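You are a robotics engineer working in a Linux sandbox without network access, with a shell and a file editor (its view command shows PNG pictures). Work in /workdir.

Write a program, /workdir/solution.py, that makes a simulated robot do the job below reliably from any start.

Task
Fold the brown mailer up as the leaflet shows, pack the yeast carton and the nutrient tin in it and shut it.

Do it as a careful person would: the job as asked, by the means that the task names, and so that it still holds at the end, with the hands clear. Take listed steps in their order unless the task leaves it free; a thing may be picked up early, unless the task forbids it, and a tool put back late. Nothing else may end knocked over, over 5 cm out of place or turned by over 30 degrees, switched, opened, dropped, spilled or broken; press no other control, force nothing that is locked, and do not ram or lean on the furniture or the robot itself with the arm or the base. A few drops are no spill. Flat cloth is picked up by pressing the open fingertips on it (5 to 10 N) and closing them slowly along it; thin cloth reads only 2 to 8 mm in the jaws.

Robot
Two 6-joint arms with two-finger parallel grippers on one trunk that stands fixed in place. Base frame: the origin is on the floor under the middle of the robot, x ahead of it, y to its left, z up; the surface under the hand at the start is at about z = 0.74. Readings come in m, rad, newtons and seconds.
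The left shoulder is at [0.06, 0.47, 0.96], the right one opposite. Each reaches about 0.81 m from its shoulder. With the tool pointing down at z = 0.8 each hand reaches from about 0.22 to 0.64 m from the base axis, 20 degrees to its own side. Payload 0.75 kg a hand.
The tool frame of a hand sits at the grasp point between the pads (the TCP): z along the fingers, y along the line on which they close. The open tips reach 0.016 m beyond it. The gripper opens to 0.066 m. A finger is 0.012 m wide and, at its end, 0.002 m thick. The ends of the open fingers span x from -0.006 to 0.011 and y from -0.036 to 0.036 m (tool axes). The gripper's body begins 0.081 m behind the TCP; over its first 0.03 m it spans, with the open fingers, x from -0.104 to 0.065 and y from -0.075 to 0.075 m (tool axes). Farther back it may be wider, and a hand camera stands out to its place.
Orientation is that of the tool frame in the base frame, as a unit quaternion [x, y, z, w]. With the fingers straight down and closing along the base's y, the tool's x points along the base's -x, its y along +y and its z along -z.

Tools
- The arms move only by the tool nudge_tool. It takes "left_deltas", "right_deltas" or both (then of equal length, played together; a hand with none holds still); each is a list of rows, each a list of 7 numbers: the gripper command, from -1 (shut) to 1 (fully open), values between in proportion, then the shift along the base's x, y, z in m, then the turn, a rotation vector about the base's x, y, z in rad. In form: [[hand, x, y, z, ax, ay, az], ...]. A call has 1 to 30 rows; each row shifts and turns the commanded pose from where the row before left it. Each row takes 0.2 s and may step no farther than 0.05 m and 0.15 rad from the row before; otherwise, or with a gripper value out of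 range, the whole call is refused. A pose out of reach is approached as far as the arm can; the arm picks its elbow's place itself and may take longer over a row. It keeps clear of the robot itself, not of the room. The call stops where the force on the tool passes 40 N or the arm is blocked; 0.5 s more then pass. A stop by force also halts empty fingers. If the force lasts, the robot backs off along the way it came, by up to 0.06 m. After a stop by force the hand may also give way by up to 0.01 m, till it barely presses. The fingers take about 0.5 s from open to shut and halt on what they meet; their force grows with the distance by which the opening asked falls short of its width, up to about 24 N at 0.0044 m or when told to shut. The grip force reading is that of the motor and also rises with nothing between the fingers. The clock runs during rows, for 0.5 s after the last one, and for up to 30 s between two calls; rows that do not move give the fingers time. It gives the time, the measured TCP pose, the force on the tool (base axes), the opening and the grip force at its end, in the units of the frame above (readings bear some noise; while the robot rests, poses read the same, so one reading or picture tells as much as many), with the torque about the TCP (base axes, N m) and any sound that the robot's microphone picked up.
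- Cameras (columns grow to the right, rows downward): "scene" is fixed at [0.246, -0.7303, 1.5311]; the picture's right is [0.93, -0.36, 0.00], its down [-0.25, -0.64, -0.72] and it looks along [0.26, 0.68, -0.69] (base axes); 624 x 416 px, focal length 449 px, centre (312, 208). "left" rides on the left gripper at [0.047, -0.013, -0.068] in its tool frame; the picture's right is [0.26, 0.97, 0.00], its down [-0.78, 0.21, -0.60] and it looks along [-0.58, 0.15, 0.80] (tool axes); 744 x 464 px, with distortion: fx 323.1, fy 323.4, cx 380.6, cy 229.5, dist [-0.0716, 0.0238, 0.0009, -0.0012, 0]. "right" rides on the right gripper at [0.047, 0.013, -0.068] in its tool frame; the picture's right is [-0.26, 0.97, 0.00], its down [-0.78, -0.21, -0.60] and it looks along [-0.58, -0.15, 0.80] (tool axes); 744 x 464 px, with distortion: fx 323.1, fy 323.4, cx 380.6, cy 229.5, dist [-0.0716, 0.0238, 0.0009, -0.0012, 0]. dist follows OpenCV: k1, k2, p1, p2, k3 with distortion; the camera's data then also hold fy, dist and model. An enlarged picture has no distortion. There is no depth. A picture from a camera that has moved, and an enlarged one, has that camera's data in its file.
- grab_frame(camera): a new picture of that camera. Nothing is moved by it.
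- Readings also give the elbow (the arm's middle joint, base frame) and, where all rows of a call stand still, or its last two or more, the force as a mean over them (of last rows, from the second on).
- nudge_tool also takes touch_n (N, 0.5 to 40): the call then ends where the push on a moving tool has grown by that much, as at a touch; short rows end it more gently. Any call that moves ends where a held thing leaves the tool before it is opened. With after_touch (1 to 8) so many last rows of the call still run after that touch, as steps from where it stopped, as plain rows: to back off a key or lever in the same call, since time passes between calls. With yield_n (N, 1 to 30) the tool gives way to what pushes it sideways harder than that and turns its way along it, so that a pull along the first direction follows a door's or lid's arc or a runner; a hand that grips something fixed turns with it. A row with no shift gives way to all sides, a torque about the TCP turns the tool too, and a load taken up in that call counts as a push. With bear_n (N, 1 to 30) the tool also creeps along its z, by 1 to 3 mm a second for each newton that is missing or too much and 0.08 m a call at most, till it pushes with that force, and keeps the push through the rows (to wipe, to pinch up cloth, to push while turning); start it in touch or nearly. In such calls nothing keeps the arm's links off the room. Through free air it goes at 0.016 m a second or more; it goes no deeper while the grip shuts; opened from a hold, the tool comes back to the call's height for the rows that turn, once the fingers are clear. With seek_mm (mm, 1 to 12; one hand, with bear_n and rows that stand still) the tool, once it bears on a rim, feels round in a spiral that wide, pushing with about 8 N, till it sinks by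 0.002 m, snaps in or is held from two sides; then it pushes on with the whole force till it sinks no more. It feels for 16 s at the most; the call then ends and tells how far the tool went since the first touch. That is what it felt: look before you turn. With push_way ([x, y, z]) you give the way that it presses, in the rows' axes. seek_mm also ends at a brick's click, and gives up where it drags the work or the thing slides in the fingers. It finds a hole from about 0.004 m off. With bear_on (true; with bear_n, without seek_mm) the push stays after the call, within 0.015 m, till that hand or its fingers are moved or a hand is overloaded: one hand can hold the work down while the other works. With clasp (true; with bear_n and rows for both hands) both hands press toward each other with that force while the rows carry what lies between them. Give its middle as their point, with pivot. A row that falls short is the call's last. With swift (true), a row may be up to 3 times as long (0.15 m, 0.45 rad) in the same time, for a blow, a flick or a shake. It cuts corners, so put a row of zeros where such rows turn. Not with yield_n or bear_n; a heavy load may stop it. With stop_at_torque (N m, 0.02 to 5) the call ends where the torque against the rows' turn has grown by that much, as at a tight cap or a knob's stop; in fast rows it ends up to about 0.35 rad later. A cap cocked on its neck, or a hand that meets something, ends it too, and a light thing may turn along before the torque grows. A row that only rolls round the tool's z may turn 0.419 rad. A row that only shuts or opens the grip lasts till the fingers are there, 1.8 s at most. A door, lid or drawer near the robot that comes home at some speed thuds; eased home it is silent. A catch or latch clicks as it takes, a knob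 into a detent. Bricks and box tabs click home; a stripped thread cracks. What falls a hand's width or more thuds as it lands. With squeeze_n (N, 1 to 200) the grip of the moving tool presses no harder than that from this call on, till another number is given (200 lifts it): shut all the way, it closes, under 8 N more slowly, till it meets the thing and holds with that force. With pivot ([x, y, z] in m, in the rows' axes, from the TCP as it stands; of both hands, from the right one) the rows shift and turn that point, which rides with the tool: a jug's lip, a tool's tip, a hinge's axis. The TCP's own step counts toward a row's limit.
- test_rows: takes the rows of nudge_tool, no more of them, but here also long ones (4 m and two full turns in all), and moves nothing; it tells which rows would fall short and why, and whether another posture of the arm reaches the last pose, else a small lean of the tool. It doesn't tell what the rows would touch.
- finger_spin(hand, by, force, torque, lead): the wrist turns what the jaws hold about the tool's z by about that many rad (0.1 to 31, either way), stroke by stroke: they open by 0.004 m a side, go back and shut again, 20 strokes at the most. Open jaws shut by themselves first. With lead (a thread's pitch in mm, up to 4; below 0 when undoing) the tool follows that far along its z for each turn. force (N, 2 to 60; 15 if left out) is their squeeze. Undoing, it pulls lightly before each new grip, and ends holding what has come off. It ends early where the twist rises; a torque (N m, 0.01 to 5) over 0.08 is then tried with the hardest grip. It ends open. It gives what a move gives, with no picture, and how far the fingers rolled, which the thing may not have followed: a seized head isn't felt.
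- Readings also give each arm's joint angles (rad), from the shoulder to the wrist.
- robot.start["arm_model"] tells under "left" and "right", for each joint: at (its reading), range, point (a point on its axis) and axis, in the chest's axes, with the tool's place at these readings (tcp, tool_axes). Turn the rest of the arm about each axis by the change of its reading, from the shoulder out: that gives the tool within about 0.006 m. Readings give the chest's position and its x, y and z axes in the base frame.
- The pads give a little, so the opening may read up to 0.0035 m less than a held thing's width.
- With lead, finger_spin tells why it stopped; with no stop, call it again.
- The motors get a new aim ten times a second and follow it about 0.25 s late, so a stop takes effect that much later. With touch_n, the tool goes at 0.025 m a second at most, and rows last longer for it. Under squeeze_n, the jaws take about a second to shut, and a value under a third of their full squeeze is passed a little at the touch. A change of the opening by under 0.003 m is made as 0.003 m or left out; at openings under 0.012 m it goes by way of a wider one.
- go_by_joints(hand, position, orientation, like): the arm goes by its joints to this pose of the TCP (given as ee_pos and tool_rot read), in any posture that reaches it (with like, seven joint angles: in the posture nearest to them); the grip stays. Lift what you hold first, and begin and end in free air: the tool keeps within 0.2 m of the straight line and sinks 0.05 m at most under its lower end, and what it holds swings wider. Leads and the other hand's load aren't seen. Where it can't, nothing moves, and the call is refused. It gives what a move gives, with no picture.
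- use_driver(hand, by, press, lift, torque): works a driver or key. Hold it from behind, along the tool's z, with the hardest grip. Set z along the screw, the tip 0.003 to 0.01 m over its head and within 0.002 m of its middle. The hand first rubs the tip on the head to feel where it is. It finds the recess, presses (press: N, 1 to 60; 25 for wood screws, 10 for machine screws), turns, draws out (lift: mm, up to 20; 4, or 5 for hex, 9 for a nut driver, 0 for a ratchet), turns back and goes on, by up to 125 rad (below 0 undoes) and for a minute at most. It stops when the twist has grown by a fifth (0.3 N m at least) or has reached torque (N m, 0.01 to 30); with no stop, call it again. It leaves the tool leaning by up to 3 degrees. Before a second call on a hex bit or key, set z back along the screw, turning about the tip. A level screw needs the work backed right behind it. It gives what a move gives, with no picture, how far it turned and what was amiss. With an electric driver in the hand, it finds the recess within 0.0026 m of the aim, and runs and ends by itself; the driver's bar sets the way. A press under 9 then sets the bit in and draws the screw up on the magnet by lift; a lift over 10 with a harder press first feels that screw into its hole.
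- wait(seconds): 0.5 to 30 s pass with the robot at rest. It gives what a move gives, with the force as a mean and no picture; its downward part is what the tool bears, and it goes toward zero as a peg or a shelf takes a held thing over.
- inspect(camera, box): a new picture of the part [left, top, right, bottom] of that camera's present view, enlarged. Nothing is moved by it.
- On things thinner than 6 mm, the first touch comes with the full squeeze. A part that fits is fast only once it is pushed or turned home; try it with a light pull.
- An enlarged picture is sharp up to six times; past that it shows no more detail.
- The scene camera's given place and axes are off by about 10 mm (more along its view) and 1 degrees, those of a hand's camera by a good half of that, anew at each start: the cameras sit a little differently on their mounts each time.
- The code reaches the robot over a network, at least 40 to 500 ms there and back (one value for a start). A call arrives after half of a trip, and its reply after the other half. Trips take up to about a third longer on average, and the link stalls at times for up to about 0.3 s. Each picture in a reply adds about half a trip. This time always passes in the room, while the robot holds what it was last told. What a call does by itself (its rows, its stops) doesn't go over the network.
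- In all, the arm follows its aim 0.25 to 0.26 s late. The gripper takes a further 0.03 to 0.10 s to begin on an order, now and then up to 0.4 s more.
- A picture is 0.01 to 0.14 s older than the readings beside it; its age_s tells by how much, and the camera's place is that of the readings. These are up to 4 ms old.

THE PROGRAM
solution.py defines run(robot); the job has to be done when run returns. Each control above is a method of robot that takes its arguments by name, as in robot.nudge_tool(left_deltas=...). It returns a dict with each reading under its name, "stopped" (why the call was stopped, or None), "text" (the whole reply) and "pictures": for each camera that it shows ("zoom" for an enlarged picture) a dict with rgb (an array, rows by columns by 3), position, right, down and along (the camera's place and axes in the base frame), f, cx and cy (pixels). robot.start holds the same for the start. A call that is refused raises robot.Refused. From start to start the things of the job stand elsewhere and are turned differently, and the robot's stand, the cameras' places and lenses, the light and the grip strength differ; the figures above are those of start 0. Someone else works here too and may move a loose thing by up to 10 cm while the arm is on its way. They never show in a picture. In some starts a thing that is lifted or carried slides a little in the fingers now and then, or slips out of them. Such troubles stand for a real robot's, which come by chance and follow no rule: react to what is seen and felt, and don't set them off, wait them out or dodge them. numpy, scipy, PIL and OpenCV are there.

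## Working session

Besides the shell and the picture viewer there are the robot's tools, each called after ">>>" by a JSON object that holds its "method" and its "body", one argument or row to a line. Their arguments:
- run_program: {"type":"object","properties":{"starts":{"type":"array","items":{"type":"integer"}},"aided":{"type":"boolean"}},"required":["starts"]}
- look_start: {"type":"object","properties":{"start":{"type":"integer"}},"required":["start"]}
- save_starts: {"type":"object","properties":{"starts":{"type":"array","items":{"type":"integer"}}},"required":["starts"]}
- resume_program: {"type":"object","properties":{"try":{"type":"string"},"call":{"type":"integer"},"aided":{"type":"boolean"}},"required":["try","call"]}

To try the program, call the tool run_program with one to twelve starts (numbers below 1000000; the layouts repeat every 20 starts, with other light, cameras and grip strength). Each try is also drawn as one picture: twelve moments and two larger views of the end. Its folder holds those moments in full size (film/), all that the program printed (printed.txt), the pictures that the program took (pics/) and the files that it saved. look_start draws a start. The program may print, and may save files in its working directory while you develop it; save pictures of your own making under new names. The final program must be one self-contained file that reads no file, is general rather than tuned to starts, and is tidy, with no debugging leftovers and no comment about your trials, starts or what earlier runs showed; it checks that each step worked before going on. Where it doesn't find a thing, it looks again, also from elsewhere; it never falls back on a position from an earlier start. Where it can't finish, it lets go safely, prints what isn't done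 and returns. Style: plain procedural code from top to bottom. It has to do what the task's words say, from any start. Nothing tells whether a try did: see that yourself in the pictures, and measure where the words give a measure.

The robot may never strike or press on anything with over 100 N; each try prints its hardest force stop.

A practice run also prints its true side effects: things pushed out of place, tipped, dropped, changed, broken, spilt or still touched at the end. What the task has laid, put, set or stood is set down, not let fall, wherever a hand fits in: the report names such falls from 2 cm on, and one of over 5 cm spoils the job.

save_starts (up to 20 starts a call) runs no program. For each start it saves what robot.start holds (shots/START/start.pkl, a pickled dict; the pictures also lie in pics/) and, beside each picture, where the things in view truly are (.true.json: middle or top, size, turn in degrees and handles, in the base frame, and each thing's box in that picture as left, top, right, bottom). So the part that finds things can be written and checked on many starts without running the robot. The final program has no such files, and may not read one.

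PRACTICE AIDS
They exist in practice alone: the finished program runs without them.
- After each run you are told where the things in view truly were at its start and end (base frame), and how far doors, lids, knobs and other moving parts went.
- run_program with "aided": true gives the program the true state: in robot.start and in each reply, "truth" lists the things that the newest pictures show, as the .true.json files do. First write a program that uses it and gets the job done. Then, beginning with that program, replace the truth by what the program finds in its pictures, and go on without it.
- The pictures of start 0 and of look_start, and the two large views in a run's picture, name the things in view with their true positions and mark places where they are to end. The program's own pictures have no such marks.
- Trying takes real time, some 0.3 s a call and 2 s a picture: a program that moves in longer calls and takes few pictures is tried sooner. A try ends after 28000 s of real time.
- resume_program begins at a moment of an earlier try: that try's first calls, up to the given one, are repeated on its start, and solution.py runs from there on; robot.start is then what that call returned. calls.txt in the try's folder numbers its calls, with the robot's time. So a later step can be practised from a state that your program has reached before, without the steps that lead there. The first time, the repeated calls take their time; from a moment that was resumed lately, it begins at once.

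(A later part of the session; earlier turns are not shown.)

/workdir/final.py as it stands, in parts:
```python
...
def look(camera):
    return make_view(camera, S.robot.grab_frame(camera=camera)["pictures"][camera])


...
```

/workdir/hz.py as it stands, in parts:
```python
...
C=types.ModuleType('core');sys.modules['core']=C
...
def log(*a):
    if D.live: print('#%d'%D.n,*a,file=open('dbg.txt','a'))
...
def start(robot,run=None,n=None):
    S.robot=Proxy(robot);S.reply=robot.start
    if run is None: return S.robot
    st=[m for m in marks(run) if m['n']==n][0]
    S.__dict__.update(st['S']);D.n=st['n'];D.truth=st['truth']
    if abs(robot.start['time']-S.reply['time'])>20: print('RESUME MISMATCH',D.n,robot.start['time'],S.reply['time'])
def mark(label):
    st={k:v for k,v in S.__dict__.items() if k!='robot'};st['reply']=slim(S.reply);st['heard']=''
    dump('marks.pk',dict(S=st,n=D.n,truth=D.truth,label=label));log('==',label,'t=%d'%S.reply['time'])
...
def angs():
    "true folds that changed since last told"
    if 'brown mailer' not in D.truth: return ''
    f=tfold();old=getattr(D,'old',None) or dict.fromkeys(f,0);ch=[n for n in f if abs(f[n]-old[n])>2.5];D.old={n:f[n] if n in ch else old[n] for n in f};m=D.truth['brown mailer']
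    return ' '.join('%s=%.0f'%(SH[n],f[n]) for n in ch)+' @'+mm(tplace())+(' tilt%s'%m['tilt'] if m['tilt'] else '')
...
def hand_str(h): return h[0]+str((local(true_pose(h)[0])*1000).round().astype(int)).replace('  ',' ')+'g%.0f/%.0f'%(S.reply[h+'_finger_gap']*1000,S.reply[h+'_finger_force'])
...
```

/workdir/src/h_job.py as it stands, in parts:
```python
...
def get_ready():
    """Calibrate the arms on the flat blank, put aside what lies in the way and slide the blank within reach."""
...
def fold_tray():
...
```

>>> {"method": "run_program", "body": {
  "starts": [151,152,153,154,155,156,157,158,159,160]
}}

```text
start 151: the program ran to its end; ended at 1259 s after 612 calls; force stops 0; side effects: none; picture: runs/070_start151/film.png
truly, at the start (base frame, m): brown mailer middle [0.368, 0.081, 0.741], turned -47.0 degrees; yeast carton middle [0.334, 0.341, 0.749], turned -50.0 degrees; brown mailer inside top [0.371, 0.084, 0.743], turned -47.0 degrees; nutrient tin middle [0.303, -0.418, 0.749], turned 170.0 degrees; brown mailer left back ear middle [0.354, 0.229, 0.741], turned to 0.0 degrees (shut 90.0, open 0.0); brown mailer back wall middle [0.435, 0.144, 0.741], turned to -0.0 degrees (shut 90.0, open 0.0); brown mailer left outer wall middle [0.283, 0.171, 0.741], turned to 0.0 degrees (shut 90.0, open 0.0); brown mailer left wall top middle [0.26, 0.196, 0.741], turned to 0.0 degrees (shut 90.0, open 0.0); brown mailer left lid wing middle [0.43, 0.283, 0.741], turned to 0.0 degrees (shut 90.0, open 0.0); brown mailer left inner wall middle [0.237, 0.22, 0.741], turned to 0.0 degrees (shut 90.0, open 0.0); brown mailer lid middle [0.501, 0.206, 0.741], turned to -0.0 degrees (shut 90.0, open 0.0); brown mailer front wall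 middle [0.302, 0.018, 0.741], turned to 0.0 degrees (shut 90.0, open 0.0); brown mailer right front ear middle [0.383, -0.066, 0.741], turned to -0.0 degrees (shut 90.0, open 0.0); brown mailer left front ear middle [0.222, 0.104, 0.741], turned to -0.0 degrees (shut 90.0, open 0.0); brown mailer right back ear middle [0.515, 0.058, 0.741], turned to 0.0 degrees (shut 90.0, open 0.0); brown mailer tuck flap middle [0.564, 0.266, 0.741], turned to -0.0 degrees (shut 90.0, open 0.0)
truly, at the end (base frame, m): brown mailer left wall top middle [0.34, 0.169, 0.802], turned to 92.4 degrees (shut 90.0, open 0.0); brown mailer right wall top middle [0.354, -0.011, 0.802], turned to 92.9 degrees (shut 90.0, open 0.0); brown mailer left lid wing middle [0.34, 0.161, 0.78], turned to 90.3 degrees (shut 90.0, open 0.0); brown mailer left outer wall middle [0.34, 0.173, 0.772], turned to 89.6 degrees (shut 90.0, open 0.0); brown mailer right lid wing middle [0.352, -0.002, 0.78], turned to 90.7 degrees (shut 90.0, open 0.0); brown mailer right outer wall middle [0.354, -0.014, 0.772], turned to 89.6 degrees (shut 90.0, open 0.0); brown mailer left inner wall middle [0.341, 0.165, 0.772], turned to 86.9 degrees (shut 90.0, open 0.0); brown mailer right inner wall middle [0.354, -0.007, 0.772], turned to 86.4 degrees (shut 90.0, open 0.0); brown mailer lid middle [0.347, 0.079, 0.802], turned to 88.8 degrees (shut 90.0, open 0.0); brown mailer tuck flap middle [0.288, 0.075, 0.775], turned to 90.8 degrees (shut 90.0, open 0.0); brown mailer front wall middle [0.285, 0.075, 0.772], turned to 89.1 degrees (shut 90.0, open 0.0); brown mailer back wall middle [0.408, 0.084, 0.772], turned to 91.3 degrees (shut 90.0, open 0.0); mailer leaflet middle [0.588, -0.385, 0.873], turned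 -78.0 degrees
truly, parts that move: brown mailer left back ear turns from 90 (shut) to 0 (open) degrees: 0 at the start, -0.8 to 144.7 on the way, 89.6 at the end; brown mailer back wall turns from 90 (shut) to 0 (open) degrees: -0 at the start, -0 to 91.3 on the way, 91.3 at the end; brown mailer left outer wall turns from 90 (shut) to 0 (open) degrees: 0 at the start, -0.1 to 90.4 on the way, 89.6 at the end; brown mailer left wall top turns from 90 (shut) to 0 (open) degrees: 0 at the start, 0 to 98.8 on the way, 92.4 at the end; brown mailer left lid wing turns from 90 (shut) to 0 (open) degrees: 0 at the start, -0.2 to 157.1 on the way, 90.3 at the end; brown mailer left inner wall turns from 90 (shut) to 0 (open) degrees: 0 at the start, 0 to 109.9 on the way, 86.9 at the end; brown mailer lid turns from 90 (shut) to 0 (open) degrees: -0 at the start, -4.9 to 88.8 on the way, 88.8 at the end; brown mailer front wall turns from 90 (shut) to 0 (open) degrees: 0 at the start, 0 to 147.2 on the way, 89.1 at the end
The mailer is folded, packed and shut.

start 152: the program ran to its end; ended at 1274 s after 647 calls; force stops 0; side effects: none; picture: runs/070_start152/film.png
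truly, at the start (base frame, m): brown mailer middle [0.355, 0.099, 0.741], turned -75.0 degrees; yeast carton middle [0.458, 0.348, 0.749], turned -28.0 degrees; brown mailer inside top [0.358, 0.101, 0.743], turned -75.0 degrees; nutrient tin middle [0.407, -0.219, 0.749], turned 122.0 degrees; brown mailer left lid wing middle [0.505, 0.248, 0.741], turned to 0.0 degrees (shut 90.0, open 0.0); brown mailer left back ear middle [0.412, 0.236, 0.741], turned to 0.0 degrees (shut 90.0, open 0.0); brown mailer left inner wall middle [0.305, 0.284, 0.741], turned to 0.0 degrees (shut 90.0, open 0.0); brown mailer left wall top middle [0.313, 0.252, 0.741], turned to 0.0 degrees (shut 90.0, open 0.0); brown mailer left outer wall middle [0.322, 0.219, 0.741], turned to 0.0 degrees (shut 90.0, open 0.0); brown mailer right front ear middle [0.297, -0.037, 0.741], turned to -0.0 degrees (shut 90.0, open 0.0); brown mailer lid middle [0.531, 0.147, 0.741], turned to -0.0 degrees (shut 90.0, open 0.0); brown mailer back wall middle [0.444, 0.123, 0.741], turned to -0.0 degrees (shut 90.0, open 0.0); brown mailer right wall top middle [0.396, -0.053, 0.741], turned to 0.0 degrees (shut 90.0, open 0.0); brown mailer right outer wall middle [0.387, -0.02, 0.741], turned to 0.0 degrees (shut 90.0, open 0.0); brown mailer right inner wall middle [0.404, -0.085, 0.741], turned to 0.0 degrees (shut 90.0, open 0.0); brown mailer tuck flap middle [0.614, 0.169, 0.741], turned to -0.0 degrees (shut 90.0, open 0.0)
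truly, at the end (base frame, m): brown mailer left wall top middle [0.355, 0.179, 0.802], turned to 93.6 degrees (shut 90.0, open 0.0); brown mailer right wall top middle [0.353, -0.002, 0.802], turned to 94.2 degrees (shut 90.0, open 0.0); brown mailer left outer wall middle [0.355, 0.182, 0.772], turned to 89.6 degrees (shut 90.0, open 0.0); brown mailer left lid wing middle [0.354, 0.17, 0.778], turned to 91.1 degrees (shut 90.0, open 0.0); brown mailer left inner wall middle [0.355, 0.175, 0.772], turned to 85.7 degrees (shut 90.0, open 0.0); brown mailer right outer wall middle [0.353, -0.005, 0.772], turned to 89.6 degrees (shut 90.0, open 0.0); brown mailer right lid wing middle [0.353, 0.006, 0.778], turned to 89.3 degrees (shut 90.0, open 0.0); brown mailer right inner wall middle [0.353, 0.002, 0.772], turned to 85.1 degrees (shut 90.0, open 0.0); brown mailer lid middle [0.354, 0.088, 0.801], turned to 90.4 degrees (shut 90.0, open 0.0); brown mailer tuck flap middle [0.295, 0.089, 0.772], turned to 89.2 degrees (shut 90.0, open 0.0); brown mailer front wall middle [0.292, 0.089, 0.772], turned to 89.1 degrees (shut 90.0, open 0.0); brown mailer back wall middle [0.415, 0.088, 0.772], turned to 91.3 degrees (shut 90.0, open 0.0); mailer leaflet middle [0.616, -0.347, 0.873], turned -96.0 degrees
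truly, parts that move: brown mailer left lid wing turns from 90 (shut) to 0 (open) degrees: 0 at the start, 0 to 158.9 on the way, 91.1 at the end; brown mailer left back ear turns from 90 (shut) to 0 (open) degrees: 0 at the start, -0.9 to 146.2 on the way, 89.6 at the end; brown mailer left inner wall turns from 90 (shut) to 0 (open) degrees: 0 at the start, 0 to 109.5 on the way, 85.7 at the end; brown mailer left wall top turns from 90 (shut) to 0 (open) degrees: 0 at the start, 0 to 99 on the way, 93.6 at the end; brown mailer left outer wall turns from 90 (shut) to 0 (open) degrees: 0 at the start, -0.1 to 90.4 on the way, 89.6 at the end; brown mailer right front ear turns from 90 (shut) to 0 (open) degrees: -0 at the start, -28.2 to 146.5 on the way, 89.5 at the end; brown mailer lid turns from 90 (shut) to 0 (open) degrees: -0 at the start, -4.3 to 90.4 on the way, 90.4 at the end; brown mailer back wall turns from 90 (shut) to 0 (open) degrees: -0 at the start, -0 to 91.3 on the way, 91.3 at the end
The mailer is folded, packed and shut.

start 153: the program ran to its end; ended at 1472 s after 704 calls; force stops 0; side effects: none; picture: runs/070_start153/film.png
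truly, at the start (base frame, m): brown mailer middle [0.277, -0.053, 0.741], turned -82.0 degrees; yeast carton middle [0.363, 0.313, 0.749], turned 116.0 degrees; brown mailer inside top [0.281, -0.053, 0.743], turned -82.0 degrees; nutrient tin middle [0.371, -0.415, 0.749], turned -22.0 degrees; brown mailer left back ear middle [0.35, 0.076, 0.741], turned to 0.0 degrees (shut 90.0, open 0.0); brown mailer left outer wall middle [0.259, 0.069, 0.741], turned to 0.0 degrees (shut 90.0, open 0.0); brown mailer left wall top middle [0.255, 0.103, 0.741], turned to 0.0 degrees (shut 90.0, open 0.0); brown mailer left inner wall middle [0.25, 0.136, 0.741], turned to 0.0 degrees (shut 90.0, open 0.0); brown mailer left lid wing middle [0.444, 0.077, 0.741], turned to 0.0 degrees (shut 90.0, open 0.0); brown mailer right back ear middle [0.384, -0.156, 0.741], turned to 0.0 degrees (shut 90.0, open 0.0); brown mailer right wall top middle [0.3, -0.21, 0.741], turned to 0.0 degrees (shut 90.0, open 0.0); brown mailer back wall middle [0.369, -0.04, 0.741], turned to -0.0 degrees (shut 90.0, open 0.0); brown mailer right inner wall middle [0.305, -0.243, 0.741], turned to 0.0 degrees (shut 90.0, open 0.0); brown mailer right outer wall middle [0.295, -0.176, 0.741], turned to 0.0 degrees (shut 90.0, open 0.0); brown mailer lid middle [0.458, -0.027, 0.741], turned to -0.0 degrees (shut 90.0, open 0.0); brown mailer right lid wing middle [0.474, -0.13, 0.741], turned to 0.0 degrees (shut 90.0, open 0.0)
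truly, at the end (base frame, m): brown mailer right wall top middle [0.353, -0.008, 0.802], turned to 94.1 degrees (shut 90.0, open 0.0); brown mailer left wall top middle [0.354, 0.172, 0.802], turned to 91.4 degrees (shut 90.0, open 0.0); brown mailer right outer wall middle [0.353, -0.012, 0.772], turned to 89.6 degrees (shut 90.0, open 0.0); brown mailer left outer wall middle [0.354, 0.175, 0.772], turned to 89.6 degrees (shut 90.0, open 0.0); brown mailer right lid wing middle [0.353, -0.001, 0.778], turned to 89.0 degrees (shut 90.0, open 0.0); brown mailer left lid wing middle [0.354, 0.163, 0.778], turned to 91.1 degrees (shut 90.0, open 0.0); brown mailer right inner wall middle [0.353, -0.005, 0.772], turned to 85.2 degrees (shut 90.0, open 0.0); brown mailer left inner wall middle [0.354, 0.168, 0.772], turned to 88.0 degrees (shut 90.0, open 0.0); brown mailer lid middle [0.354, 0.082, 0.8], turned to 91.0 degrees (shut 90.0, open 0.0); brown mailer front wall middle [0.291, 0.082, 0.772], turned to 89.2 degrees (shut 90.0, open 0.0); brown mailer tuck flap middle [0.294, 0.082, 0.771], turned to 88.6 degrees (shut 90.0, open 0.0); brown mailer back wall middle [0.414, 0.081, 0.772], turned to 91.2 degrees (shut 90.0, open 0.0); mailer leaflet middle [0.588, -0.387, 0.873], turned -91.0 degrees
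truly, parts that move: brown mailer left back ear turns from 90 (shut) to 0 (open) degrees: 0 at the start, -0.8 to 145 on the way, 89.6 at the end; brown mailer left outer wall turns from 90 (shut) to 0 (open) degrees: 0 at the start, -0.1 to 90.4 on the way, 89.6 at the end; brown mailer left wall top turns from 90 (shut) to 0 (open) degrees: 0 at the start, 0 to 98.3 on the way, 91.4 at the end; brown mailer left inner wall turns from 90 (shut) to 0 (open) degrees: 0 at the start, 0 to 109.6 on the way, 88 at the end; brown mailer left lid wing turns from 90 (shut) to 0 (open) degrees: 0 at the start, 0 to 158.3 on the way, 91.1 at the end; brown mailer right back ear turns from 90 (shut) to 0 (open) degrees: 0 at the start, -6.3 to 148 on the way, 89.6 at the end; brown mailer right wall top turns from 90 (shut) to 0 (open) degrees: 0 at the start, -0.2 to 98.4 on the way, 94.1 at the end; brown mailer back wall turns from 90 (shut) to 0 (open) degrees: -0 at the start, -0 to 91.2 on the way, 91.2 at the end
Drawing back, as the side fell back flat.
The mailer is folded, packed and shut.

start 154: the program ran to its end; ended at 1235 s after 619 calls; force stops 0; side effects: none; picture: runs/070_start154/film.png
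truly, at the start (base frame, m): brown mailer middle [0.334, -0.014, 0.741], turned -128.0 degrees; yeast carton middle [0.358, 0.333, 0.749], turned -114.0 degrees; brown mailer inside top [0.337, -0.017, 0.743], turned -128.0 degrees; nutrient tin middle [0.465, -0.308, 0.749], turned -55.0 degrees; brown mailer right back ear middle [0.333, -0.162, 0.741], turned to 0.0 degrees (shut 90.0, open 0.0); brown mailer right lid wing middle [0.414, -0.21, 0.741], turned to 0.0 degrees (shut 90.0, open 0.0); brown mailer back wall middle [0.407, -0.071, 0.741], turned to -0.0 degrees (shut 90.0, open 0.0); brown mailer lid middle [0.478, -0.127, 0.741], turned to -0.0 degrees (shut 90.0, open 0.0); brown mailer left front ear middle [0.335, 0.134, 0.741], turned to -0.0 degrees (shut 90.0, open 0.0); brown mailer right outer wall middle [0.258, -0.112, 0.741], turned to 0.0 degrees (shut 90.0, open 0.0); brown mailer right wall top middle [0.237, -0.138, 0.741], turned to 0.0 degrees (shut 90.0, open 0.0); brown mailer left outer wall middle [0.411, 0.083, 0.741], turned to 0.0 degrees (shut 90.0, open 0.0); brown mailer right inner wall middle [0.216, -0.164, 0.741], turned to 0.0 degrees (shut 90.0, open 0.0); brown mailer left wall top middle [0.432, 0.11, 0.741], turned to 0.0 degrees (shut 90.0, open 0.0); brown mailer front wall middle [0.262, 0.043, 0.741], turned to 0.0 degrees (shut 90.0, open 0.0); brown mailer tuck flap middle [0.546, -0.18, 0.741], turned to -0.0 degrees (shut 90.0, open 0.0)
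truly, at the end (base frame, m): brown mailer left wall top middle [0.344, 0.154, 0.802], turned to 94.0 degrees (shut 90.0, open 0.0); brown mailer right wall top middle [0.349, -0.026, 0.802], turned to 94.1 degrees (shut 90.0, open 0.0); brown mailer left outer wall middle [0.344, 0.157, 0.772], turned to 89.6 degrees (shut 90.0, open 0.0); brown mailer left lid wing middle [0.344, 0.146, 0.778], turned to 90.9 degrees (shut 90.0, open 0.0); brown mailer right outer wall middle [0.35, -0.029, 0.772], turned to 89.6 degrees (shut 90.0, open 0.0); brown mailer right lid wing middle [0.349, -0.017, 0.778], turned to 91.9 degrees (shut 90.0, open 0.0); brown mailer left inner wall middle [0.344, 0.15, 0.772], turned to 85.4 degrees (shut 90.0, open 0.0); brown mailer right inner wall middle [0.349, -0.022, 0.772], turned to 85.2 degrees (shut 90.0, open 0.0); brown mailer lid middle [0.347, 0.064, 0.8], turned to 91.0 degrees (shut 90.0, open 0.0); brown mailer front wall middle [0.285, 0.062, 0.772], turned to 89.2 degrees (shut 90.0, open 0.0); brown mailer tuck flap middle [0.288, 0.062, 0.771], turned to 88.6 degrees (shut 90.0, open 0.0); brown mailer back wall middle [0.407, 0.066, 0.772], turned to 91.2 degrees (shut 90.0, open 0.0)
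truly, parts that move: brown mailer right back ear turns from 90 (shut) to 0 (open) degrees: 0 at the start, -6 to 145.6 on the way, 89.6 at the end; brown mailer right lid wing turns from 90 (shut) to 0 (open) degrees: 0 at the start, 0 to 160.2 on the way, 91.9 at the end; brown mailer back wall turns from 90 (shut) to 0 (open) degrees: -0 at the start, -0 to 91.2 on the way, 91.2 at the end; brown mailer lid turns from 90 (shut) to 0 (open) degrees: -0 at the start, -6.6 to 91 on the way, 91 at the end; brown mailer left front ear turns from 90 (shut) to 0 (open) degrees: -0 at the start, -26.8 to 147.9 on the way, 89.5 at the end; brown mailer right outer wall turns from 90 (shut) to 0 (open) degrees: 0 at the start, -0.3 to 90.5 on the way, 89.6 at the end; brown mailer right wall top turns from 90 (shut) to 0 (open) degrees: 0 at the start, -0.2 to 99 on the way, 94.1 at the end; brown mailer left outer wall turns from 90 (shut) to 0 (open) degrees: 0 at the start, -0.1 to 90.5 on the way, 89.6 at the end
The mailer is folded, packed and shut.

start 155: the program ran to its end; ended at 1353 s after 582 calls; force stops 0; side effects: none; picture: runs/070_start155/film.png
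truly, at the start (base frame, m): brown mailer middle [0.3, 0.035, 0.741], turned -92.0 degrees; yeast carton middle [0.483, 0.268, 0.749], turned -31.0 degrees; brown mailer inside top [0.304, 0.035, 0.743], turned -92.0 degrees; nutrient tin middle [0.393, -0.273, 0.749], turned 162.0 degrees; brown mailer right inner wall middle [0.292, -0.156, 0.741], turned to 0.0 degrees (shut 90.0, open 0.0); brown mailer right wall top middle [0.293, -0.123, 0.741], turned to 0.0 degrees (shut 90.0, open 0.0); brown mailer right outer wall middle [0.294, -0.089, 0.741], turned to 0.0 degrees (shut 90.0, open 0.0); brown mailer right back ear middle [0.385, -0.086, 0.741], turned to 0.0 degrees (shut 90.0, open 0.0); brown mailer right front ear middle [0.204, -0.079, 0.741], turned to -0.0 degrees (shut 90.0, open 0.0); brown mailer left outer wall middle [0.305, 0.159, 0.741], turned to 0.0 degrees (shut 90.0, open 0.0); brown mailer left wall top middle [0.306, 0.193, 0.741], turned to 0.0 degrees (shut 90.0, open 0.0); brown mailer left back ear middle [0.395, 0.148, 0.741], turned to 0.0 degrees (shut 90.0, open 0.0); brown mailer right lid wing middle [0.479, -0.077, 0.741], turned to 0.0 degrees (shut 90.0, open 0.0); brown mailer left inner wall middle [0.308, 0.226, 0.741], turned to 0.0 degrees (shut 90.0, open 0.0); brown mailer left front ear middle [0.214, 0.156, 0.741], turned to -0.0 degrees (shut 90.0, open 0.0); brown mailer back wall middle [0.392, 0.031, 0.741], turned to -0.0 degrees (shut 90.0, open 0.0)
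truly, at the end (base frame, m): brown mailer left wall top middle [0.348, 0.177, 0.802], turned to 93.8 degrees (shut 90.0, open 0.0); brown mailer right wall top middle [0.348, -0.003, 0.802], turned to 93.4 degrees (shut 90.0, open 0.0); brown mailer left outer wall middle [0.348, 0.181, 0.772], turned to 89.6 degrees (shut 90.0, open 0.0); brown mailer left lid wing middle [0.348, 0.168, 0.778], turned to 91.5 degrees (shut 90.0, open 0.0); brown mailer right outer wall middle [0.348, -0.006, 0.772], turned to 89.6 degrees (shut 90.0, open 0.0); brown mailer left inner wall middle [0.348, 0.173, 0.772], turned to 85.5 degrees (shut 90.0, open 0.0); brown mailer right lid wing middle [0.348, 0.006, 0.778], turned to 91.6 degrees (shut 90.0, open 0.0); brown mailer right inner wall middle [0.348, 0.001, 0.772], turned to 85.9 degrees (shut 90.0, open 0.0); brown mailer lid middle [0.348, 0.087, 0.8], turned to 91.0 degrees (shut 90.0, open 0.0); brown mailer front wall middle [0.286, 0.087, 0.772], turned to 89.1 degrees (shut 90.0, open 0.0); brown mailer tuck flap middle [0.289, 0.087, 0.771], turned to 88.6 degrees (shut 90.0, open 0.0); brown mailer back wall middle [0.409, 0.087, 0.772], turned to 91.3 degrees (shut 90.0, open 0.0); mailer leaflet middle [0.648, -0.355, 0.873], turned -87.0 degrees
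truly, parts that move: brown mailer right inner wall turns from 90 (shut) to 0 (open) degrees: 0 at the start, 0 to 110.3 on the way, 85.9 at the end; brown mailer right wall top turns from 90 (shut) to 0 (open) degrees: 0 at the start, -0.3 to 99.3 on the way, 93.4 at the end; brown mailer right outer wall turns from 90 (shut) to 0 (open) degrees: 0 at the start, -0.5 to 90.5 on the way, 89.6 at the end; brown mailer right back ear turns from 90 (shut) to 0 (open) degrees: 0 at the start, -6.5 to 148.2 on the way, 89.5 at the end; brown mailer right front ear turns from 90 (shut) to 0 (open) degrees: -0 at the start, -28.6 to 148.9 on the way, 89.5 at the end; brown mailer left outer wall turns from 90 (shut) to 0 (open) degrees: 0 at the start, -0.1 to 90.4 on the way, 89.6 at the end; brown mailer left wall top turns from 90 (shut) to 0 (open) degrees: 0 at the start, 0 to 99 on the way, 93.8 at the end; brown mailer left back ear turns from 90 (shut) to 0 (open) degrees: 0 at the start, -0.7 to 148.8 on the way, 89.6 at the end
The mailer is folded, packed and shut.

start 156: the program ran to its end; ended at 1715 s after 853 calls; force stops 0; side effects: none; picture: runs/070_start156/film.png
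truly, at the start (base frame, m): brown mailer middle [0.328, -0.084, 0.741], turned -74.0 degrees; yeast carton middle [0.287, 0.336, 0.749], turned -42.0 degrees; brown mailer inside top [0.332, -0.083, 0.743], turned -74.0 degrees; nutrient tin middle [0.215, -0.342, 0.749], turned -116.0 degrees; brown mailer right wall top middle [0.37, -0.236, 0.741], turned to 0.0 degrees (shut 90.0, open 0.0); brown mailer right outer wall middle [0.361, -0.204, 0.741], turned to 0.0 degrees (shut 90.0, open 0.0); brown mailer right inner wall middle [0.379, -0.269, 0.741], turned to 0.0 degrees (shut 90.0, open 0.0); brown mailer right back ear middle [0.447, -0.173, 0.741], turned to 0.0 degrees (shut 90.0, open 0.0); brown mailer right front ear middle [0.272, -0.222, 0.741], turned to -0.0 degrees (shut 90.0, open 0.0); brown mailer right lid wing middle [0.533, -0.136, 0.741], turned to 0.0 degrees (shut 90.0, open 0.0); brown mailer back wall middle [0.417, -0.06, 0.741], turned to -0.0 degrees (shut 90.0, open 0.0); brown mailer front wall middle [0.24, -0.109, 0.741], turned to 0.0 degrees (shut 90.0, open 0.0); brown mailer lid middle [0.504, -0.035, 0.741], turned to -0.0 degrees (shut 90.0, open 0.0); brown mailer left outer wall middle [0.295, 0.035, 0.741], turned to 0.0 degrees (shut 90.0, open 0.0); brown mailer left wall top middle [0.285, 0.068, 0.741], turned to 0.0 degrees (shut 90.0, open 0.0); brown mailer left inner wall middle [0.276, 0.1, 0.741], turned to 0.0 degrees (shut 90.0, open 0.0)
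truly, at the end (base frame, m): brown mailer left wall top middle [0.349, 0.161, 0.802], turned to 94.0 degrees (shut 90.0, open 0.0); brown mailer right wall top middle [0.35, -0.019, 0.802], turned to 94.1 degrees (shut 90.0, open 0.0); brown mailer left outer wall middle [0.349, 0.164, 0.772], turned to 89.6 degrees (shut 90.0, open 0.0); brown mailer right outer wall middle [0.35, -0.023, 0.772], turned to 89.6 degrees (shut 90.0, open 0.0); brown mailer left lid wing middle [0.349, 0.153, 0.778], turned to 89.6 degrees (shut 90.0, open 0.0); brown mailer right lid wing middle [0.35, -0.011, 0.778], turned to 90.5 degrees (shut 90.0, open 0.0); brown mailer left inner wall middle [0.349, 0.157, 0.772], turned to 85.3 degrees (shut 90.0, open 0.0); brown mailer right inner wall middle [0.35, -0.016, 0.772], turned to 85.2 degrees (shut 90.0, open 0.0); brown mailer lid middle [0.35, 0.071, 0.8], turned to 91.0 degrees (shut 90.0, open 0.0); brown mailer front wall middle [0.288, 0.07, 0.772], turned to 89.1 degrees (shut 90.0, open 0.0); brown mailer tuck flap middle [0.291, 0.07, 0.771], turned to 88.6 degrees (shut 90.0, open 0.0); brown mailer back wall middle [0.411, 0.071, 0.772], turned to 91.2 degrees (shut 90.0, open 0.0)
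truly, parts that move: brown mailer right wall top turns from 90 (shut) to 0 (open) degrees: 0 at the start, -0.3 to 98.9 on the way, 94.1 at the end; brown mailer right outer wall turns from 90 (shut) to 0 (open) degrees: 0 at the start, 0 to 90.4 on the way, 89.6 at the end; brown mailer right inner wall turns from 90 (shut) to 0 (open) degrees: 0 at the start, 0 to 102.7 on the way, 85.2 at the end; brown mailer right back ear turns from 90 (shut) to 0 (open) degrees: 0 at the start, -5.3 to 145.7 on the way, 89.6 at the end; brown mailer right front ear turns from 90 (shut) to 0 (open) degrees: -0 at the start, -23.3 to 148.9 on the way, 89.5 at the end; brown mailer right lid wing turns from 90 (shut) to 0 (open) degrees: 0 at the start, 0 to 157.9 on the way, 90.5 at the end; brown mailer back wall turns from 90 (shut) to 0 (open) degrees: -0 at the start, -0 to 91.2 on the way, 91.2 at the end; brown mailer front wall turns from 90 (shut) to 0 (open) degrees: 0 at the start, 0 to 146.6 on the way, 89.1 at the end
Drawing back, as the side fell back flat.
Drawing back, as the side fell back flat.
Drawing back, as the side fell back flat.
Drawing back, as the side fell back flat.
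The mailer is folded, packed and shut.

start 157: the program ran to its end; ended at 1270 s after 610 calls; force stops 0; side effects: none; picture: runs/070_start157/film.png
truly, at the start (base frame, m): brown mailer middle [0.288, 0.029, 0.741], turned -72.0 degrees; yeast carton middle [0.343, 0.436, 0.749], turned 56.0 degrees; brown mailer inside top [0.292, 0.03, 0.743], turned -72.0 degrees; nutrient tin middle [0.469, -0.165, 0.749], turned -50.0 degrees; brown mailer right outer wall middle [0.325, -0.089, 0.741], turned to 0.0 degrees (shut 90.0, open 0.0); brown mailer right back ear middle [0.41, -0.055, 0.741], turned to 0.0 degrees (shut 90.0, open 0.0); brown mailer right wall top middle [0.336, -0.122, 0.741], turned to 0.0 degrees (shut 90.0, open 0.0); brown mailer right inner wall middle [0.346, -0.153, 0.741], turned to 0.0 degrees (shut 90.0, open 0.0); brown mailer back wall middle [0.376, 0.057, 0.741], turned to -0.0 degrees (shut 90.0, open 0.0); brown mailer right front ear middle [0.237, -0.11, 0.741], turned to -0.0 degrees (shut 90.0, open 0.0); brown mailer left lid wing middle [0.431, 0.184, 0.741], turned to 0.0 degrees (shut 90.0, open 0.0); brown mailer right lid wing middle [0.494, -0.015, 0.741], turned to 0.0 degrees (shut 90.0, open 0.0); brown mailer left back ear middle [0.339, 0.168, 0.741], turned to 0.0 degrees (shut 90.0, open 0.0); brown mailer front wall middle [0.2, 0.001, 0.741], turned to 0.0 degrees (shut 90.0, open 0.0); brown mailer lid middle [0.462, 0.084, 0.741], turned to -0.0 degrees (shut 90.0, open 0.0); brown mailer left wall top middle [0.24, 0.179, 0.741], turned to 0.0 degrees (shut 90.0, open 0.0)
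truly, at the end (base frame, m): brown mailer right wall top middle [0.349, -0.002, 0.802], turned to 94.1 degrees (shut 90.0, open 0.0); brown mailer left wall top middle [0.364, 0.178, 0.802], turned to 94.1 degrees (shut 90.0, open 0.0); brown mailer right outer wall middle [0.349, -0.005, 0.772], turned to 89.6 degrees (shut 90.0, open 0.0); brown mailer right lid wing middle [0.35, 0.006, 0.778], turned to 90.3 degrees (shut 90.0, open 0.0); brown mailer left outer wall middle [0.364, 0.181, 0.772], turned to 89.6 degrees (shut 90.0, open 0.0); brown mailer left lid wing middle [0.363, 0.169, 0.778], turned to 91.0 degrees (shut 90.0, open 0.0); brown mailer right inner wall middle [0.35, 0.002, 0.772], turned to 85.2 degrees (shut 90.0, open 0.0); brown mailer left inner wall middle [0.364, 0.174, 0.772], turned to 85.2 degrees (shut 90.0, open 0.0); brown mailer lid middle [0.357, 0.088, 0.8], turned to 91.0 degrees (shut 90.0, open 0.0); brown mailer front wall middle [0.295, 0.093, 0.772], turned to 89.2 degrees (shut 90.0, open 0.0); brown mailer tuck flap middle [0.298, 0.093, 0.771], turned to 88.6 degrees (shut 90.0, open 0.0); brown mailer back wall middle [0.417, 0.083, 0.772], turned to 91.2 degrees (shut 90.0, open 0.0); mailer leaflet middle [0.661, -0.369, 0.873], turned -90.0 degrees
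truly, parts that move: brown mailer right outer wall turns from 90 (shut) to 0 (open) degrees: 0 at the start, -0.1 to 90.5 on the way, 89.6 at the end; brown mailer right back ear turns from 90 (shut) to 0 (open) degrees: 0 at the start, -6.2 to 146.8 on the way, 89.6 at the end; brown mailer right wall top turns from 90 (shut) to 0 (open) degrees: 0 at the start, -0.3 to 98.9 on the way, 94.1 at the end; brown mailer right inner wall turns from 90 (shut) to 0 (open) degrees: 0 at the start, 0 to 102.7 on the way, 85.2 at the end; brown mailer back wall turns from 90 (shut) to 0 (open) degrees: -0 at the start, -0 to 91.2 on the way, 91.2 at the end; brown mailer right front ear turns from 90 (shut) to 0 (open) degrees: -0 at the start, -26.2 to 148.1 on the way, 89.5 at the end; brown mailer left lid wing turns from 90 (shut) to 0 (open) degrees: 0 at the start, 0 to 158.5 on the way, 91 at the end; brown mailer right lid wing turns from 90 (shut) to 0 (open) degrees: 0 at the start, 0 to 157.3 on the way, 90.3 at the end
The mailer is folded, packed and shut.

start 158: the program ran to its end; ended at 1341 s after 678 calls; force stops 0; side effects: none; picture: runs/070_start158/film.png
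truly, at the start (base frame, m): brown mailer middle [0.313, -0.033, 0.741], turned -60.0 degrees; yeast carton middle [0.396, 0.275, 0.749], turned 107.0 degrees; brown mailer inside top [0.316, -0.031, 0.743], turned -60.0 degrees; nutrient tin middle [0.278, -0.319, 0.749], turned -65.0 degrees; brown mailer left lid wing middle [0.421, 0.149, 0.741], turned to 0.0 degrees (shut 90.0, open 0.0); brown mailer left back ear middle [0.334, 0.114, 0.741], turned to 0.0 degrees (shut 90.0, open 0.0); brown mailer lid middle [0.472, 0.057, 0.741], turned to -0.0 degrees (shut 90.0, open 0.0); brown mailer right inner wall middle [0.407, -0.199, 0.741], turned to 0.0 degrees (shut 90.0, open 0.0); brown mailer back wall middle [0.393, 0.013, 0.741], turned to -0.0 degrees (shut 90.0, open 0.0); brown mailer right wall top middle [0.391, -0.17, 0.741], turned to 0.0 degrees (shut 90.0, open 0.0); brown mailer tuck flap middle [0.547, 0.1, 0.741], turned to -0.0 degrees (shut 90.0, open 0.0); brown mailer right outer wall middle [0.374, -0.141, 0.741], turned to 0.0 degrees (shut 90.0, open 0.0); brown mailer left outer wall middle [0.252, 0.075, 0.741], turned to 0.0 degrees (shut 90.0, open 0.0); brown mailer left wall top middle [0.235, 0.104, 0.741], turned to 0.0 degrees (shut 90.0, open 0.0); brown mailer left inner wall middle [0.219, 0.133, 0.741], turned to 0.0 degrees (shut 90.0, open 0.0); brown mailer right front ear middle [0.292, -0.18, 0.741], turned to -0.0 degrees (shut 90.0, open 0.0)
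truly, at the end (base frame, m): brown mailer left wall top middle [0.361, 0.17, 0.802], turned to 93.8 degrees (shut 90.0, open 0.0); brown mailer right wall top middle [0.354, -0.01, 0.802], turned to 94.2 degrees (shut 90.0, open 0.0); brown mailer right outer wall middle [0.354, -0.013, 0.772], turned to 89.6 degrees (shut 90.0, open 0.0); brown mailer left outer wall middle [0.361, 0.174, 0.772], turned to 89.6 degrees (shut 90.0, open 0.0); brown mailer left lid wing middle [0.361, 0.162, 0.778], turned to 89.8 degrees (shut 90.0, open 0.0); brown mailer right lid wing middle [0.355, -0.001, 0.778], turned to 90.7 degrees (shut 90.0, open 0.0); brown mailer right inner wall middle [0.354, -0.006, 0.772], turned to 85.1 degrees (shut 90.0, open 0.0); brown mailer left inner wall middle [0.361, 0.167, 0.772], turned to 85.5 degrees (shut 90.0, open 0.0); brown mailer lid middle [0.358, 0.08, 0.8], turned to 91.0 degrees (shut 90.0, open 0.0); brown mailer front wall middle [0.296, 0.082, 0.772], turned to 89.2 degrees (shut 90.0, open 0.0); brown mailer tuck flap middle [0.299, 0.082, 0.771], turned to 88.6 degrees (shut 90.0, open 0.0); brown mailer back wall middle [0.418, 0.078, 0.772], turned to 91.2 degrees (shut 90.0, open 0.0); mailer leaflet middle [0.597, -0.365, 0.873], turned -85.0 degrees
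truly, parts that move: brown mailer left lid wing turns from 90 (shut) to 0 (open) degrees: 0 at the start, 0 to 156.7 on the way, 89.8 at the end; brown mailer left back ear turns from 90 (shut) to 0 (open) degrees: 0 at the start, -1 to 144.9 on the way, 89.6 at the end; brown mailer lid turns from 90 (shut) to 0 (open) degrees: -0 at the start, -6.6 to 91 on the way, 91 at the end; brown mailer right inner wall turns from 90 (shut) to 0 (open) degrees: 0 at the start, 0 to 101.7 on the way, 85.1 at the end; brown mailer back wall turns from 90 (shut) to 0 (open) degrees: -0 at the start, -0 to 91.2 on the way, 91.2 at the end; brown mailer right wall top turns from 90 (shut) to 0 (open) degrees: 0 at the start, -0.3 to 98.5 on the way, 94.2 at the end; brown mailer tuck flap turns from 90 (shut) to 0 (open) degrees: -0 at the start, -0.4 to 120.2 on the way, 88.6 at the end; brown mailer right outer wall turns from 90 (shut) to 0 (open) degrees: 0 at the start, 0 to 90.5 on the way, 89.6 at the end
Drawing back, as the load slipped out of the hand.
The mailer is folded, packed and shut.

start 159: the program ran to its end; ended at 1264 s after 640 calls; force stops 0; side effects: none; picture: runs/070_start159/film.png
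truly, at the start (base frame, m): brown mailer middle [0.284, -0.024, 0.741], turned -83.0 degrees; yeast carton middle [0.32, 0.316, 0.749], turned -159.0 degrees; brown mailer inside top [0.288, -0.023, 0.743], turned -83.0 degrees; nutrient tin middle [0.445, -0.204, 0.749], turned 13.0 degrees; brown mailer right outer wall middle [0.3, -0.147, 0.741], turned to 0.0 degrees (shut 90.0, open 0.0); brown mailer right wall top middle [0.305, -0.18, 0.741], turned to 0.0 degrees (shut 90.0, open 0.0); brown mailer left outer wall middle [0.268, 0.099, 0.741], turned to 0.0 degrees (shut 90.0, open 0.0); brown mailer right back ear middle [0.389, -0.128, 0.741], turned to 0.0 degrees (shut 90.0, open 0.0); brown mailer left wall top middle [0.264, 0.133, 0.741], turned to 0.0 degrees (shut 90.0, open 0.0); brown mailer right inner wall middle [0.309, -0.213, 0.741], turned to 0.0 degrees (shut 90.0, open 0.0); brown mailer left inner wall middle [0.26, 0.166, 0.741], turned to 0.0 degrees (shut 90.0, open 0.0); brown mailer left back ear middle [0.359, 0.104, 0.741], turned to 0.0 degrees (shut 90.0, open 0.0); brown mailer left front ear middle [0.179, 0.081, 0.741], turned to -0.0 degrees (shut 90.0, open 0.0); brown mailer back wall middle [0.376, -0.012, 0.741], turned to -0.0 degrees (shut 90.0, open 0.0); brown mailer right lid wing middle [0.48, -0.104, 0.741], turned to 0.0 degrees (shut 90.0, open 0.0); brown mailer front wall middle [0.193, -0.035, 0.741], turned to 0.0 degrees (shut 90.0, open 0.0)
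truly, at the end (base frame, m): brown mailer left wall top middle [0.353, 0.176, 0.802], turned to 93.6 degrees (shut 90.0, open 0.0); brown mailer right wall top middle [0.355, -0.004, 0.802], turned to 94.1 degrees (shut 90.0, open 0.0); brown mailer right outer wall middle [0.355, -0.007, 0.772], turned to 89.6 degrees (shut 90.0, open 0.0); brown mailer left outer wall middle [0.353, 0.18, 0.772], turned to 89.6 degrees (shut 90.0, open 0.0); brown mailer right lid wing middle [0.355, 0.004, 0.778], turned to 89.6 degrees (shut 90.0, open 0.0); brown mailer left lid wing middle [0.353, 0.168, 0.778], turned to 90.6 degrees (shut 90.0, open 0.0); brown mailer left inner wall middle [0.353, 0.173, 0.772], turned to 85.7 degrees (shut 90.0, open 0.0); brown mailer right inner wall middle [0.355, 0.0, 0.772], turned to 85.2 degrees (shut 90.0, open 0.0); brown mailer lid middle [0.354, 0.086, 0.8], turned to 91.2 degrees (shut 90.0, open 0.0); brown mailer front wall middle [0.292, 0.086, 0.772], turned to 89.2 degrees (shut 90.0, open 0.0); brown mailer tuck flap middle [0.295, 0.086, 0.771], turned to 88.4 degrees (shut 90.0, open 0.0); brown mailer back wall middle [0.415, 0.087, 0.772], turned to 91.0 degrees (shut 90.0, open 0.0); mailer leaflet middle [0.628, -0.4, 0.873], turned -96.0 degrees
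truly, parts that move: brown mailer right outer wall turns from 90 (shut) to 0 (open) degrees: 0 at the start, -0.4 to 90.5 on the way, 89.6 at the end; brown mailer right wall top turns from 90 (shut) to 0 (open) degrees: 0 at the start, -0.2 to 99.1 on the way, 94.1 at the end; brown mailer left outer wall turns from 90 (shut) to 0 (open) degrees: 0 at the start, -0.1 to 90.5 on the way, 89.6 at the end; brown mailer right back ear turns from 90 (shut) to 0 (open) degrees: 0 at the start, -4.7 to 149 on the way, 89.6 at the end; brown mailer left wall top turns from 90 (shut) to 0 (open) degrees: 0 at the start, 0 to 99.1 on the way, 93.6 at the end; brown mailer right inner wall turns from 90 (shut) to 0 (open) degrees: 0 at the start, -0.6 to 102.9 on the way, 85.2 at the end; brown mailer left inner wall turns from 90 (shut) to 0 (open) degrees: 0 at the start, -0.4 to 109.6 on the way, 85.7 at the end; brown mailer left back ear turns from 90 (shut) to 0 (open) degrees: 0 at the start, -0.9 to 144.4 on the way, 89.6 at the end
The mailer is folded, packed and shut.

start 160: the program ran to its end; ended at 1537 s after 712 calls; force stops 0; side effects: none; picture: runs/070_start160/film.png
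truly, at the start (base frame, m): brown mailer middle [0.336, 0.055, 0.741], turned -100.0 degrees; yeast carton middle [0.536, 0.36, 0.749], turned -179.0 degrees; brown mailer inside top [0.34, 0.054, 0.743], turned -100.0 degrees; nutrient tin middle [0.466, -0.263, 0.749], turned 156.0 degrees; brown mailer right wall top middle [0.309, -0.101, 0.741], turned to 0.0 degrees (shut 90.0, open 0.0); brown mailer right inner wall middle [0.303, -0.134, 0.741], turned to 0.0 degrees (shut 90.0, open 0.0); brown mailer right outer wall middle [0.314, -0.067, 0.741], turned to 0.0 degrees (shut 90.0, open 0.0); brown mailer right back ear middle [0.405, -0.076, 0.741], turned to 0.0 degrees (shut 90.0, open 0.0); brown mailer right front ear middle [0.226, -0.045, 0.741], turned to -0.0 degrees (shut 90.0, open 0.0); brown mailer left wall top middle [0.363, 0.21, 0.741], turned to 0.0 degrees (shut 90.0, open 0.0); brown mailer left inner wall middle [0.369, 0.243, 0.741], turned to 0.0 degrees (shut 90.0, open 0.0); brown mailer left outer wall middle [0.357, 0.177, 0.741], turned to 0.0 degrees (shut 90.0, open 0.0); brown mailer right lid wing middle [0.499, -0.08, 0.741], turned to 0.0 degrees (shut 90.0, open 0.0); brown mailer back wall middle [0.427, 0.039, 0.741], turned to -0.0 degrees (shut 90.0, open 0.0); brown mailer left front ear middle [0.267, 0.186, 0.741], turned to -0.0 degrees (shut 90.0, open 0.0); brown mailer left back ear middle [0.445, 0.155, 0.741], turned to 0.0 degrees (shut 90.0, open 0.0)
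truly, at the end (base frame, m): brown mailer right wall top middle [0.348, -0.027, 0.802], turned to 94.1 degrees (shut 90.0, open 0.0); brown mailer left wall top middle [0.345, 0.154, 0.802], turned to 93.9 degrees (shut 90.0, open 0.0); brown mailer right outer wall middle [0.348, -0.03, 0.772], turned to 89.6 degrees (shut 90.0, open 0.0); brown mailer left outer wall middle [0.345, 0.157, 0.772], turned to 89.6 degrees (shut 90.0, open 0.0); brown mailer right lid wing middle [0.348, -0.018, 0.778], turned to 90.6 degrees (shut 90.0, open 0.0); brown mailer left lid wing middle [0.345, 0.145, 0.778], turned to 90.8 degrees (shut 90.0, open 0.0); brown mailer right inner wall middle [0.348, -0.023, 0.772], turned to 85.2 degrees (shut 90.0, open 0.0); brown mailer left inner wall middle [0.345, 0.15, 0.772], turned to 85.4 degrees (shut 90.0, open 0.0); brown mailer lid middle [0.347, 0.064, 0.8], turned to 91.0 degrees (shut 90.0, open 0.0); brown mailer front wall middle [0.285, 0.063, 0.772], turned to 89.1 degrees (shut 90.0, open 0.0); brown mailer tuck flap middle [0.288, 0.063, 0.771], turned to 88.6 degrees (shut 90.0, open 0.0); brown mailer back wall middle [0.407, 0.064, 0.772], turned to 91.2 degrees (shut 90.0, open 0.0); mailer leaflet middle [0.655, -0.309, 0.873], turned -82.0 degrees
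truly, parts that move: brown mailer right wall top turns from 90 (shut) to 0 (open) degrees: 0 at the start, -0.2 to 98.9 on the way, 94.1 at the end; brown mailer right inner wall turns from 90 (shut) to 0 (open) degrees: 0 at the start, -0.4 to 102.1 on the way, 85.2 at the end; brown mailer right outer wall turns from 90 (shut) to 0 (open) degrees: 0 at the start, -0.1 to 90.5 on the way, 89.6 at the end; brown mailer right back ear turns from 90 (shut) to 0 (open) degrees: 0 at the start, -6.5 to 143.4 on the way, 89.6 at the end; brown mailer right front ear turns from 90 (shut) to 0 (open) degrees: -0 at the start, -27.8 to 148.2 on the way, 89.5 at the end; brown mailer left wall top turns from 90 (shut) to 0 (open) degrees: 0 at the start, 0 to 99 on the way, 93.9 at the end; brown mailer left inner wall turns from 90 (shut) to 0 (open) degrees: 0 at the start, -0.1 to 109.2 on the way, 85.4 at the end; brown mailer left outer wall turns from 90 (shut) to 0 (open) degrees: 0 at the start, -0.1 to 90.5 on the way, 89.6 at the end
Drawing back, as the load slipped out of the hand.
Drawing back, as the side fell back flat.
Drawing back, as the side fell back flat.
The mailer is folded, packed and shut.
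```

```bash
cd /workdir && cmp solution.py final_070.py && cmp solution.py runs/070_start160/solution.py && echo same && cat ends.py && python3 ends.py 70
```

```text
same
"ends.py RUN: last two film moments of each start"
import sys,glob,cv2,numpy as np
ims=[]
for d in sorted(glob.glob('/workdir/runs/%03d_*'%int(sys.argv[1]))):
    im=cv2.imread(d+'/film.png');f=cv2.imread(sorted(glob.glob(d+'/film/*.png'))[-1])
    h,w=f.shape[:2];f=cv2.resize(f[int(h*.25):,int(w*.33):int(w*.83)],(296,296),interpolation=cv2.INTER_AREA)
    cv2.putText(f,d.split('start')[1],(5,20),0,.7,(0,255,255),2);ims.append(f)
ims+=[ims[0]*0]*(-len(ims)%5)
cv2.imwrite('/workdir/v/s1.png',np.vstack([np.hstack(ims[i:i+5]) for i in range(0,len(ims),5)]))
```

View /workdir/v/s1.png

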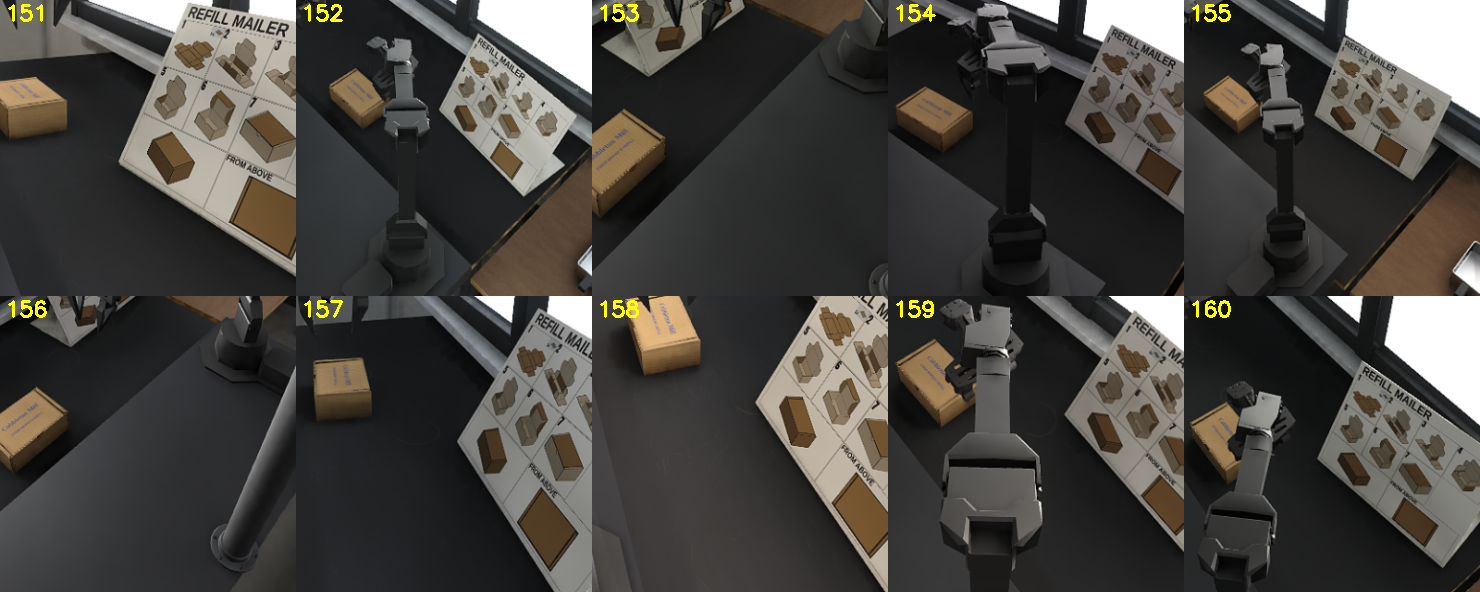

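```bash
cd /workdir && cat > packed.py <<'EOF'
"packed.py RUN: the late picture that shows most of both goods"
import sys,glob,cv2,numpy as np
ims=[]
for d in sorted(glob.glob('/workdir/runs/%03d_*'%int(sys.argv[1]))):
    best=(0,None,None)
    for f in sorted(glob.glob(d+'/pics/*t.png'),key=lambda f:int(f.split('/')[-1].split('_')[0]))[-28:]:
        im=cv2.imread(f);b,g,r=np.float32(cv2.split(im))+6
        G,R=(g>1.3*r)&(g>1.2*b),(r>2*g)&(g-b<.22*(r-g));s=min(G.sum(),R.sum())
        if s>best[0]: best=(s,im,np.argwhere(G|R).mean(0))
    y,x=best[2];f=cv2.resize(cv2.getRectSubPix(best[1],(380,300),(x,y)),(266,210),interpolation=cv2.INTER_AREA)
    ims.append(cv2.putText(f,d.split('start')[1],(5,20),0,.7,(0,255,255),2))
ims+=[ims[0]*0]*(-len(ims)%5)
cv2.imwrite('/workdir/v/s1.png',np.vstack([np.hstack(ims[i:i+5]) for i in range(0,len(ims),5)]))
EOF
python3 packed.py 70; for f in runs/06[45]_start*/dbg.txt; do grep -c "fell back flat" $f; done | tr '\n' ' '; for f in runs/06[45]_start*/dbg.txt; do grep "== lift_side" $f | awk '{printf substr($4,1,1)}'; echo -n ' '; done
```

```text
0 0 0 0 0 0 0 0 0 0 0 0 0 0 0 0 0 0 0 1 0 0 0 0 lr lr lr lr lr lr lr lr lr lr  lr lr lr lr lr lr lr lr llr lr lr lr lr 
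```

View /workdir/v/s1.png

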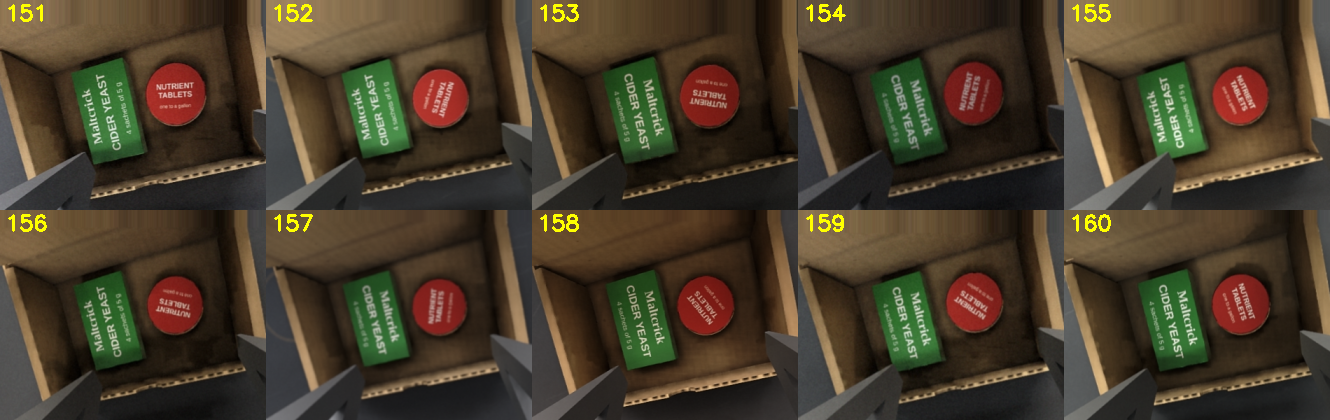

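```bash
cd /workdir && cat > solution.py <<'EOF'
import sys; sys.path.insert(0,'/workdir')
from hz import *
@guarded
def run(robot):
    pry=C.pry_side
    def spied(h):
        mark('pry '+h);w,m=C.work,C.move
        def after(f):
            def g(*a,**k):
                f(*a,**k);C.look(h);log('   spy',hand_str(h),angs())
            return g
        C.work=after(w)
        try: pry(h)
        finally: C.work=w
    C.pry_side=spied
    start(robot);C.get_ready();C.fold_tray()
EOF
```

```text
(no output)
```

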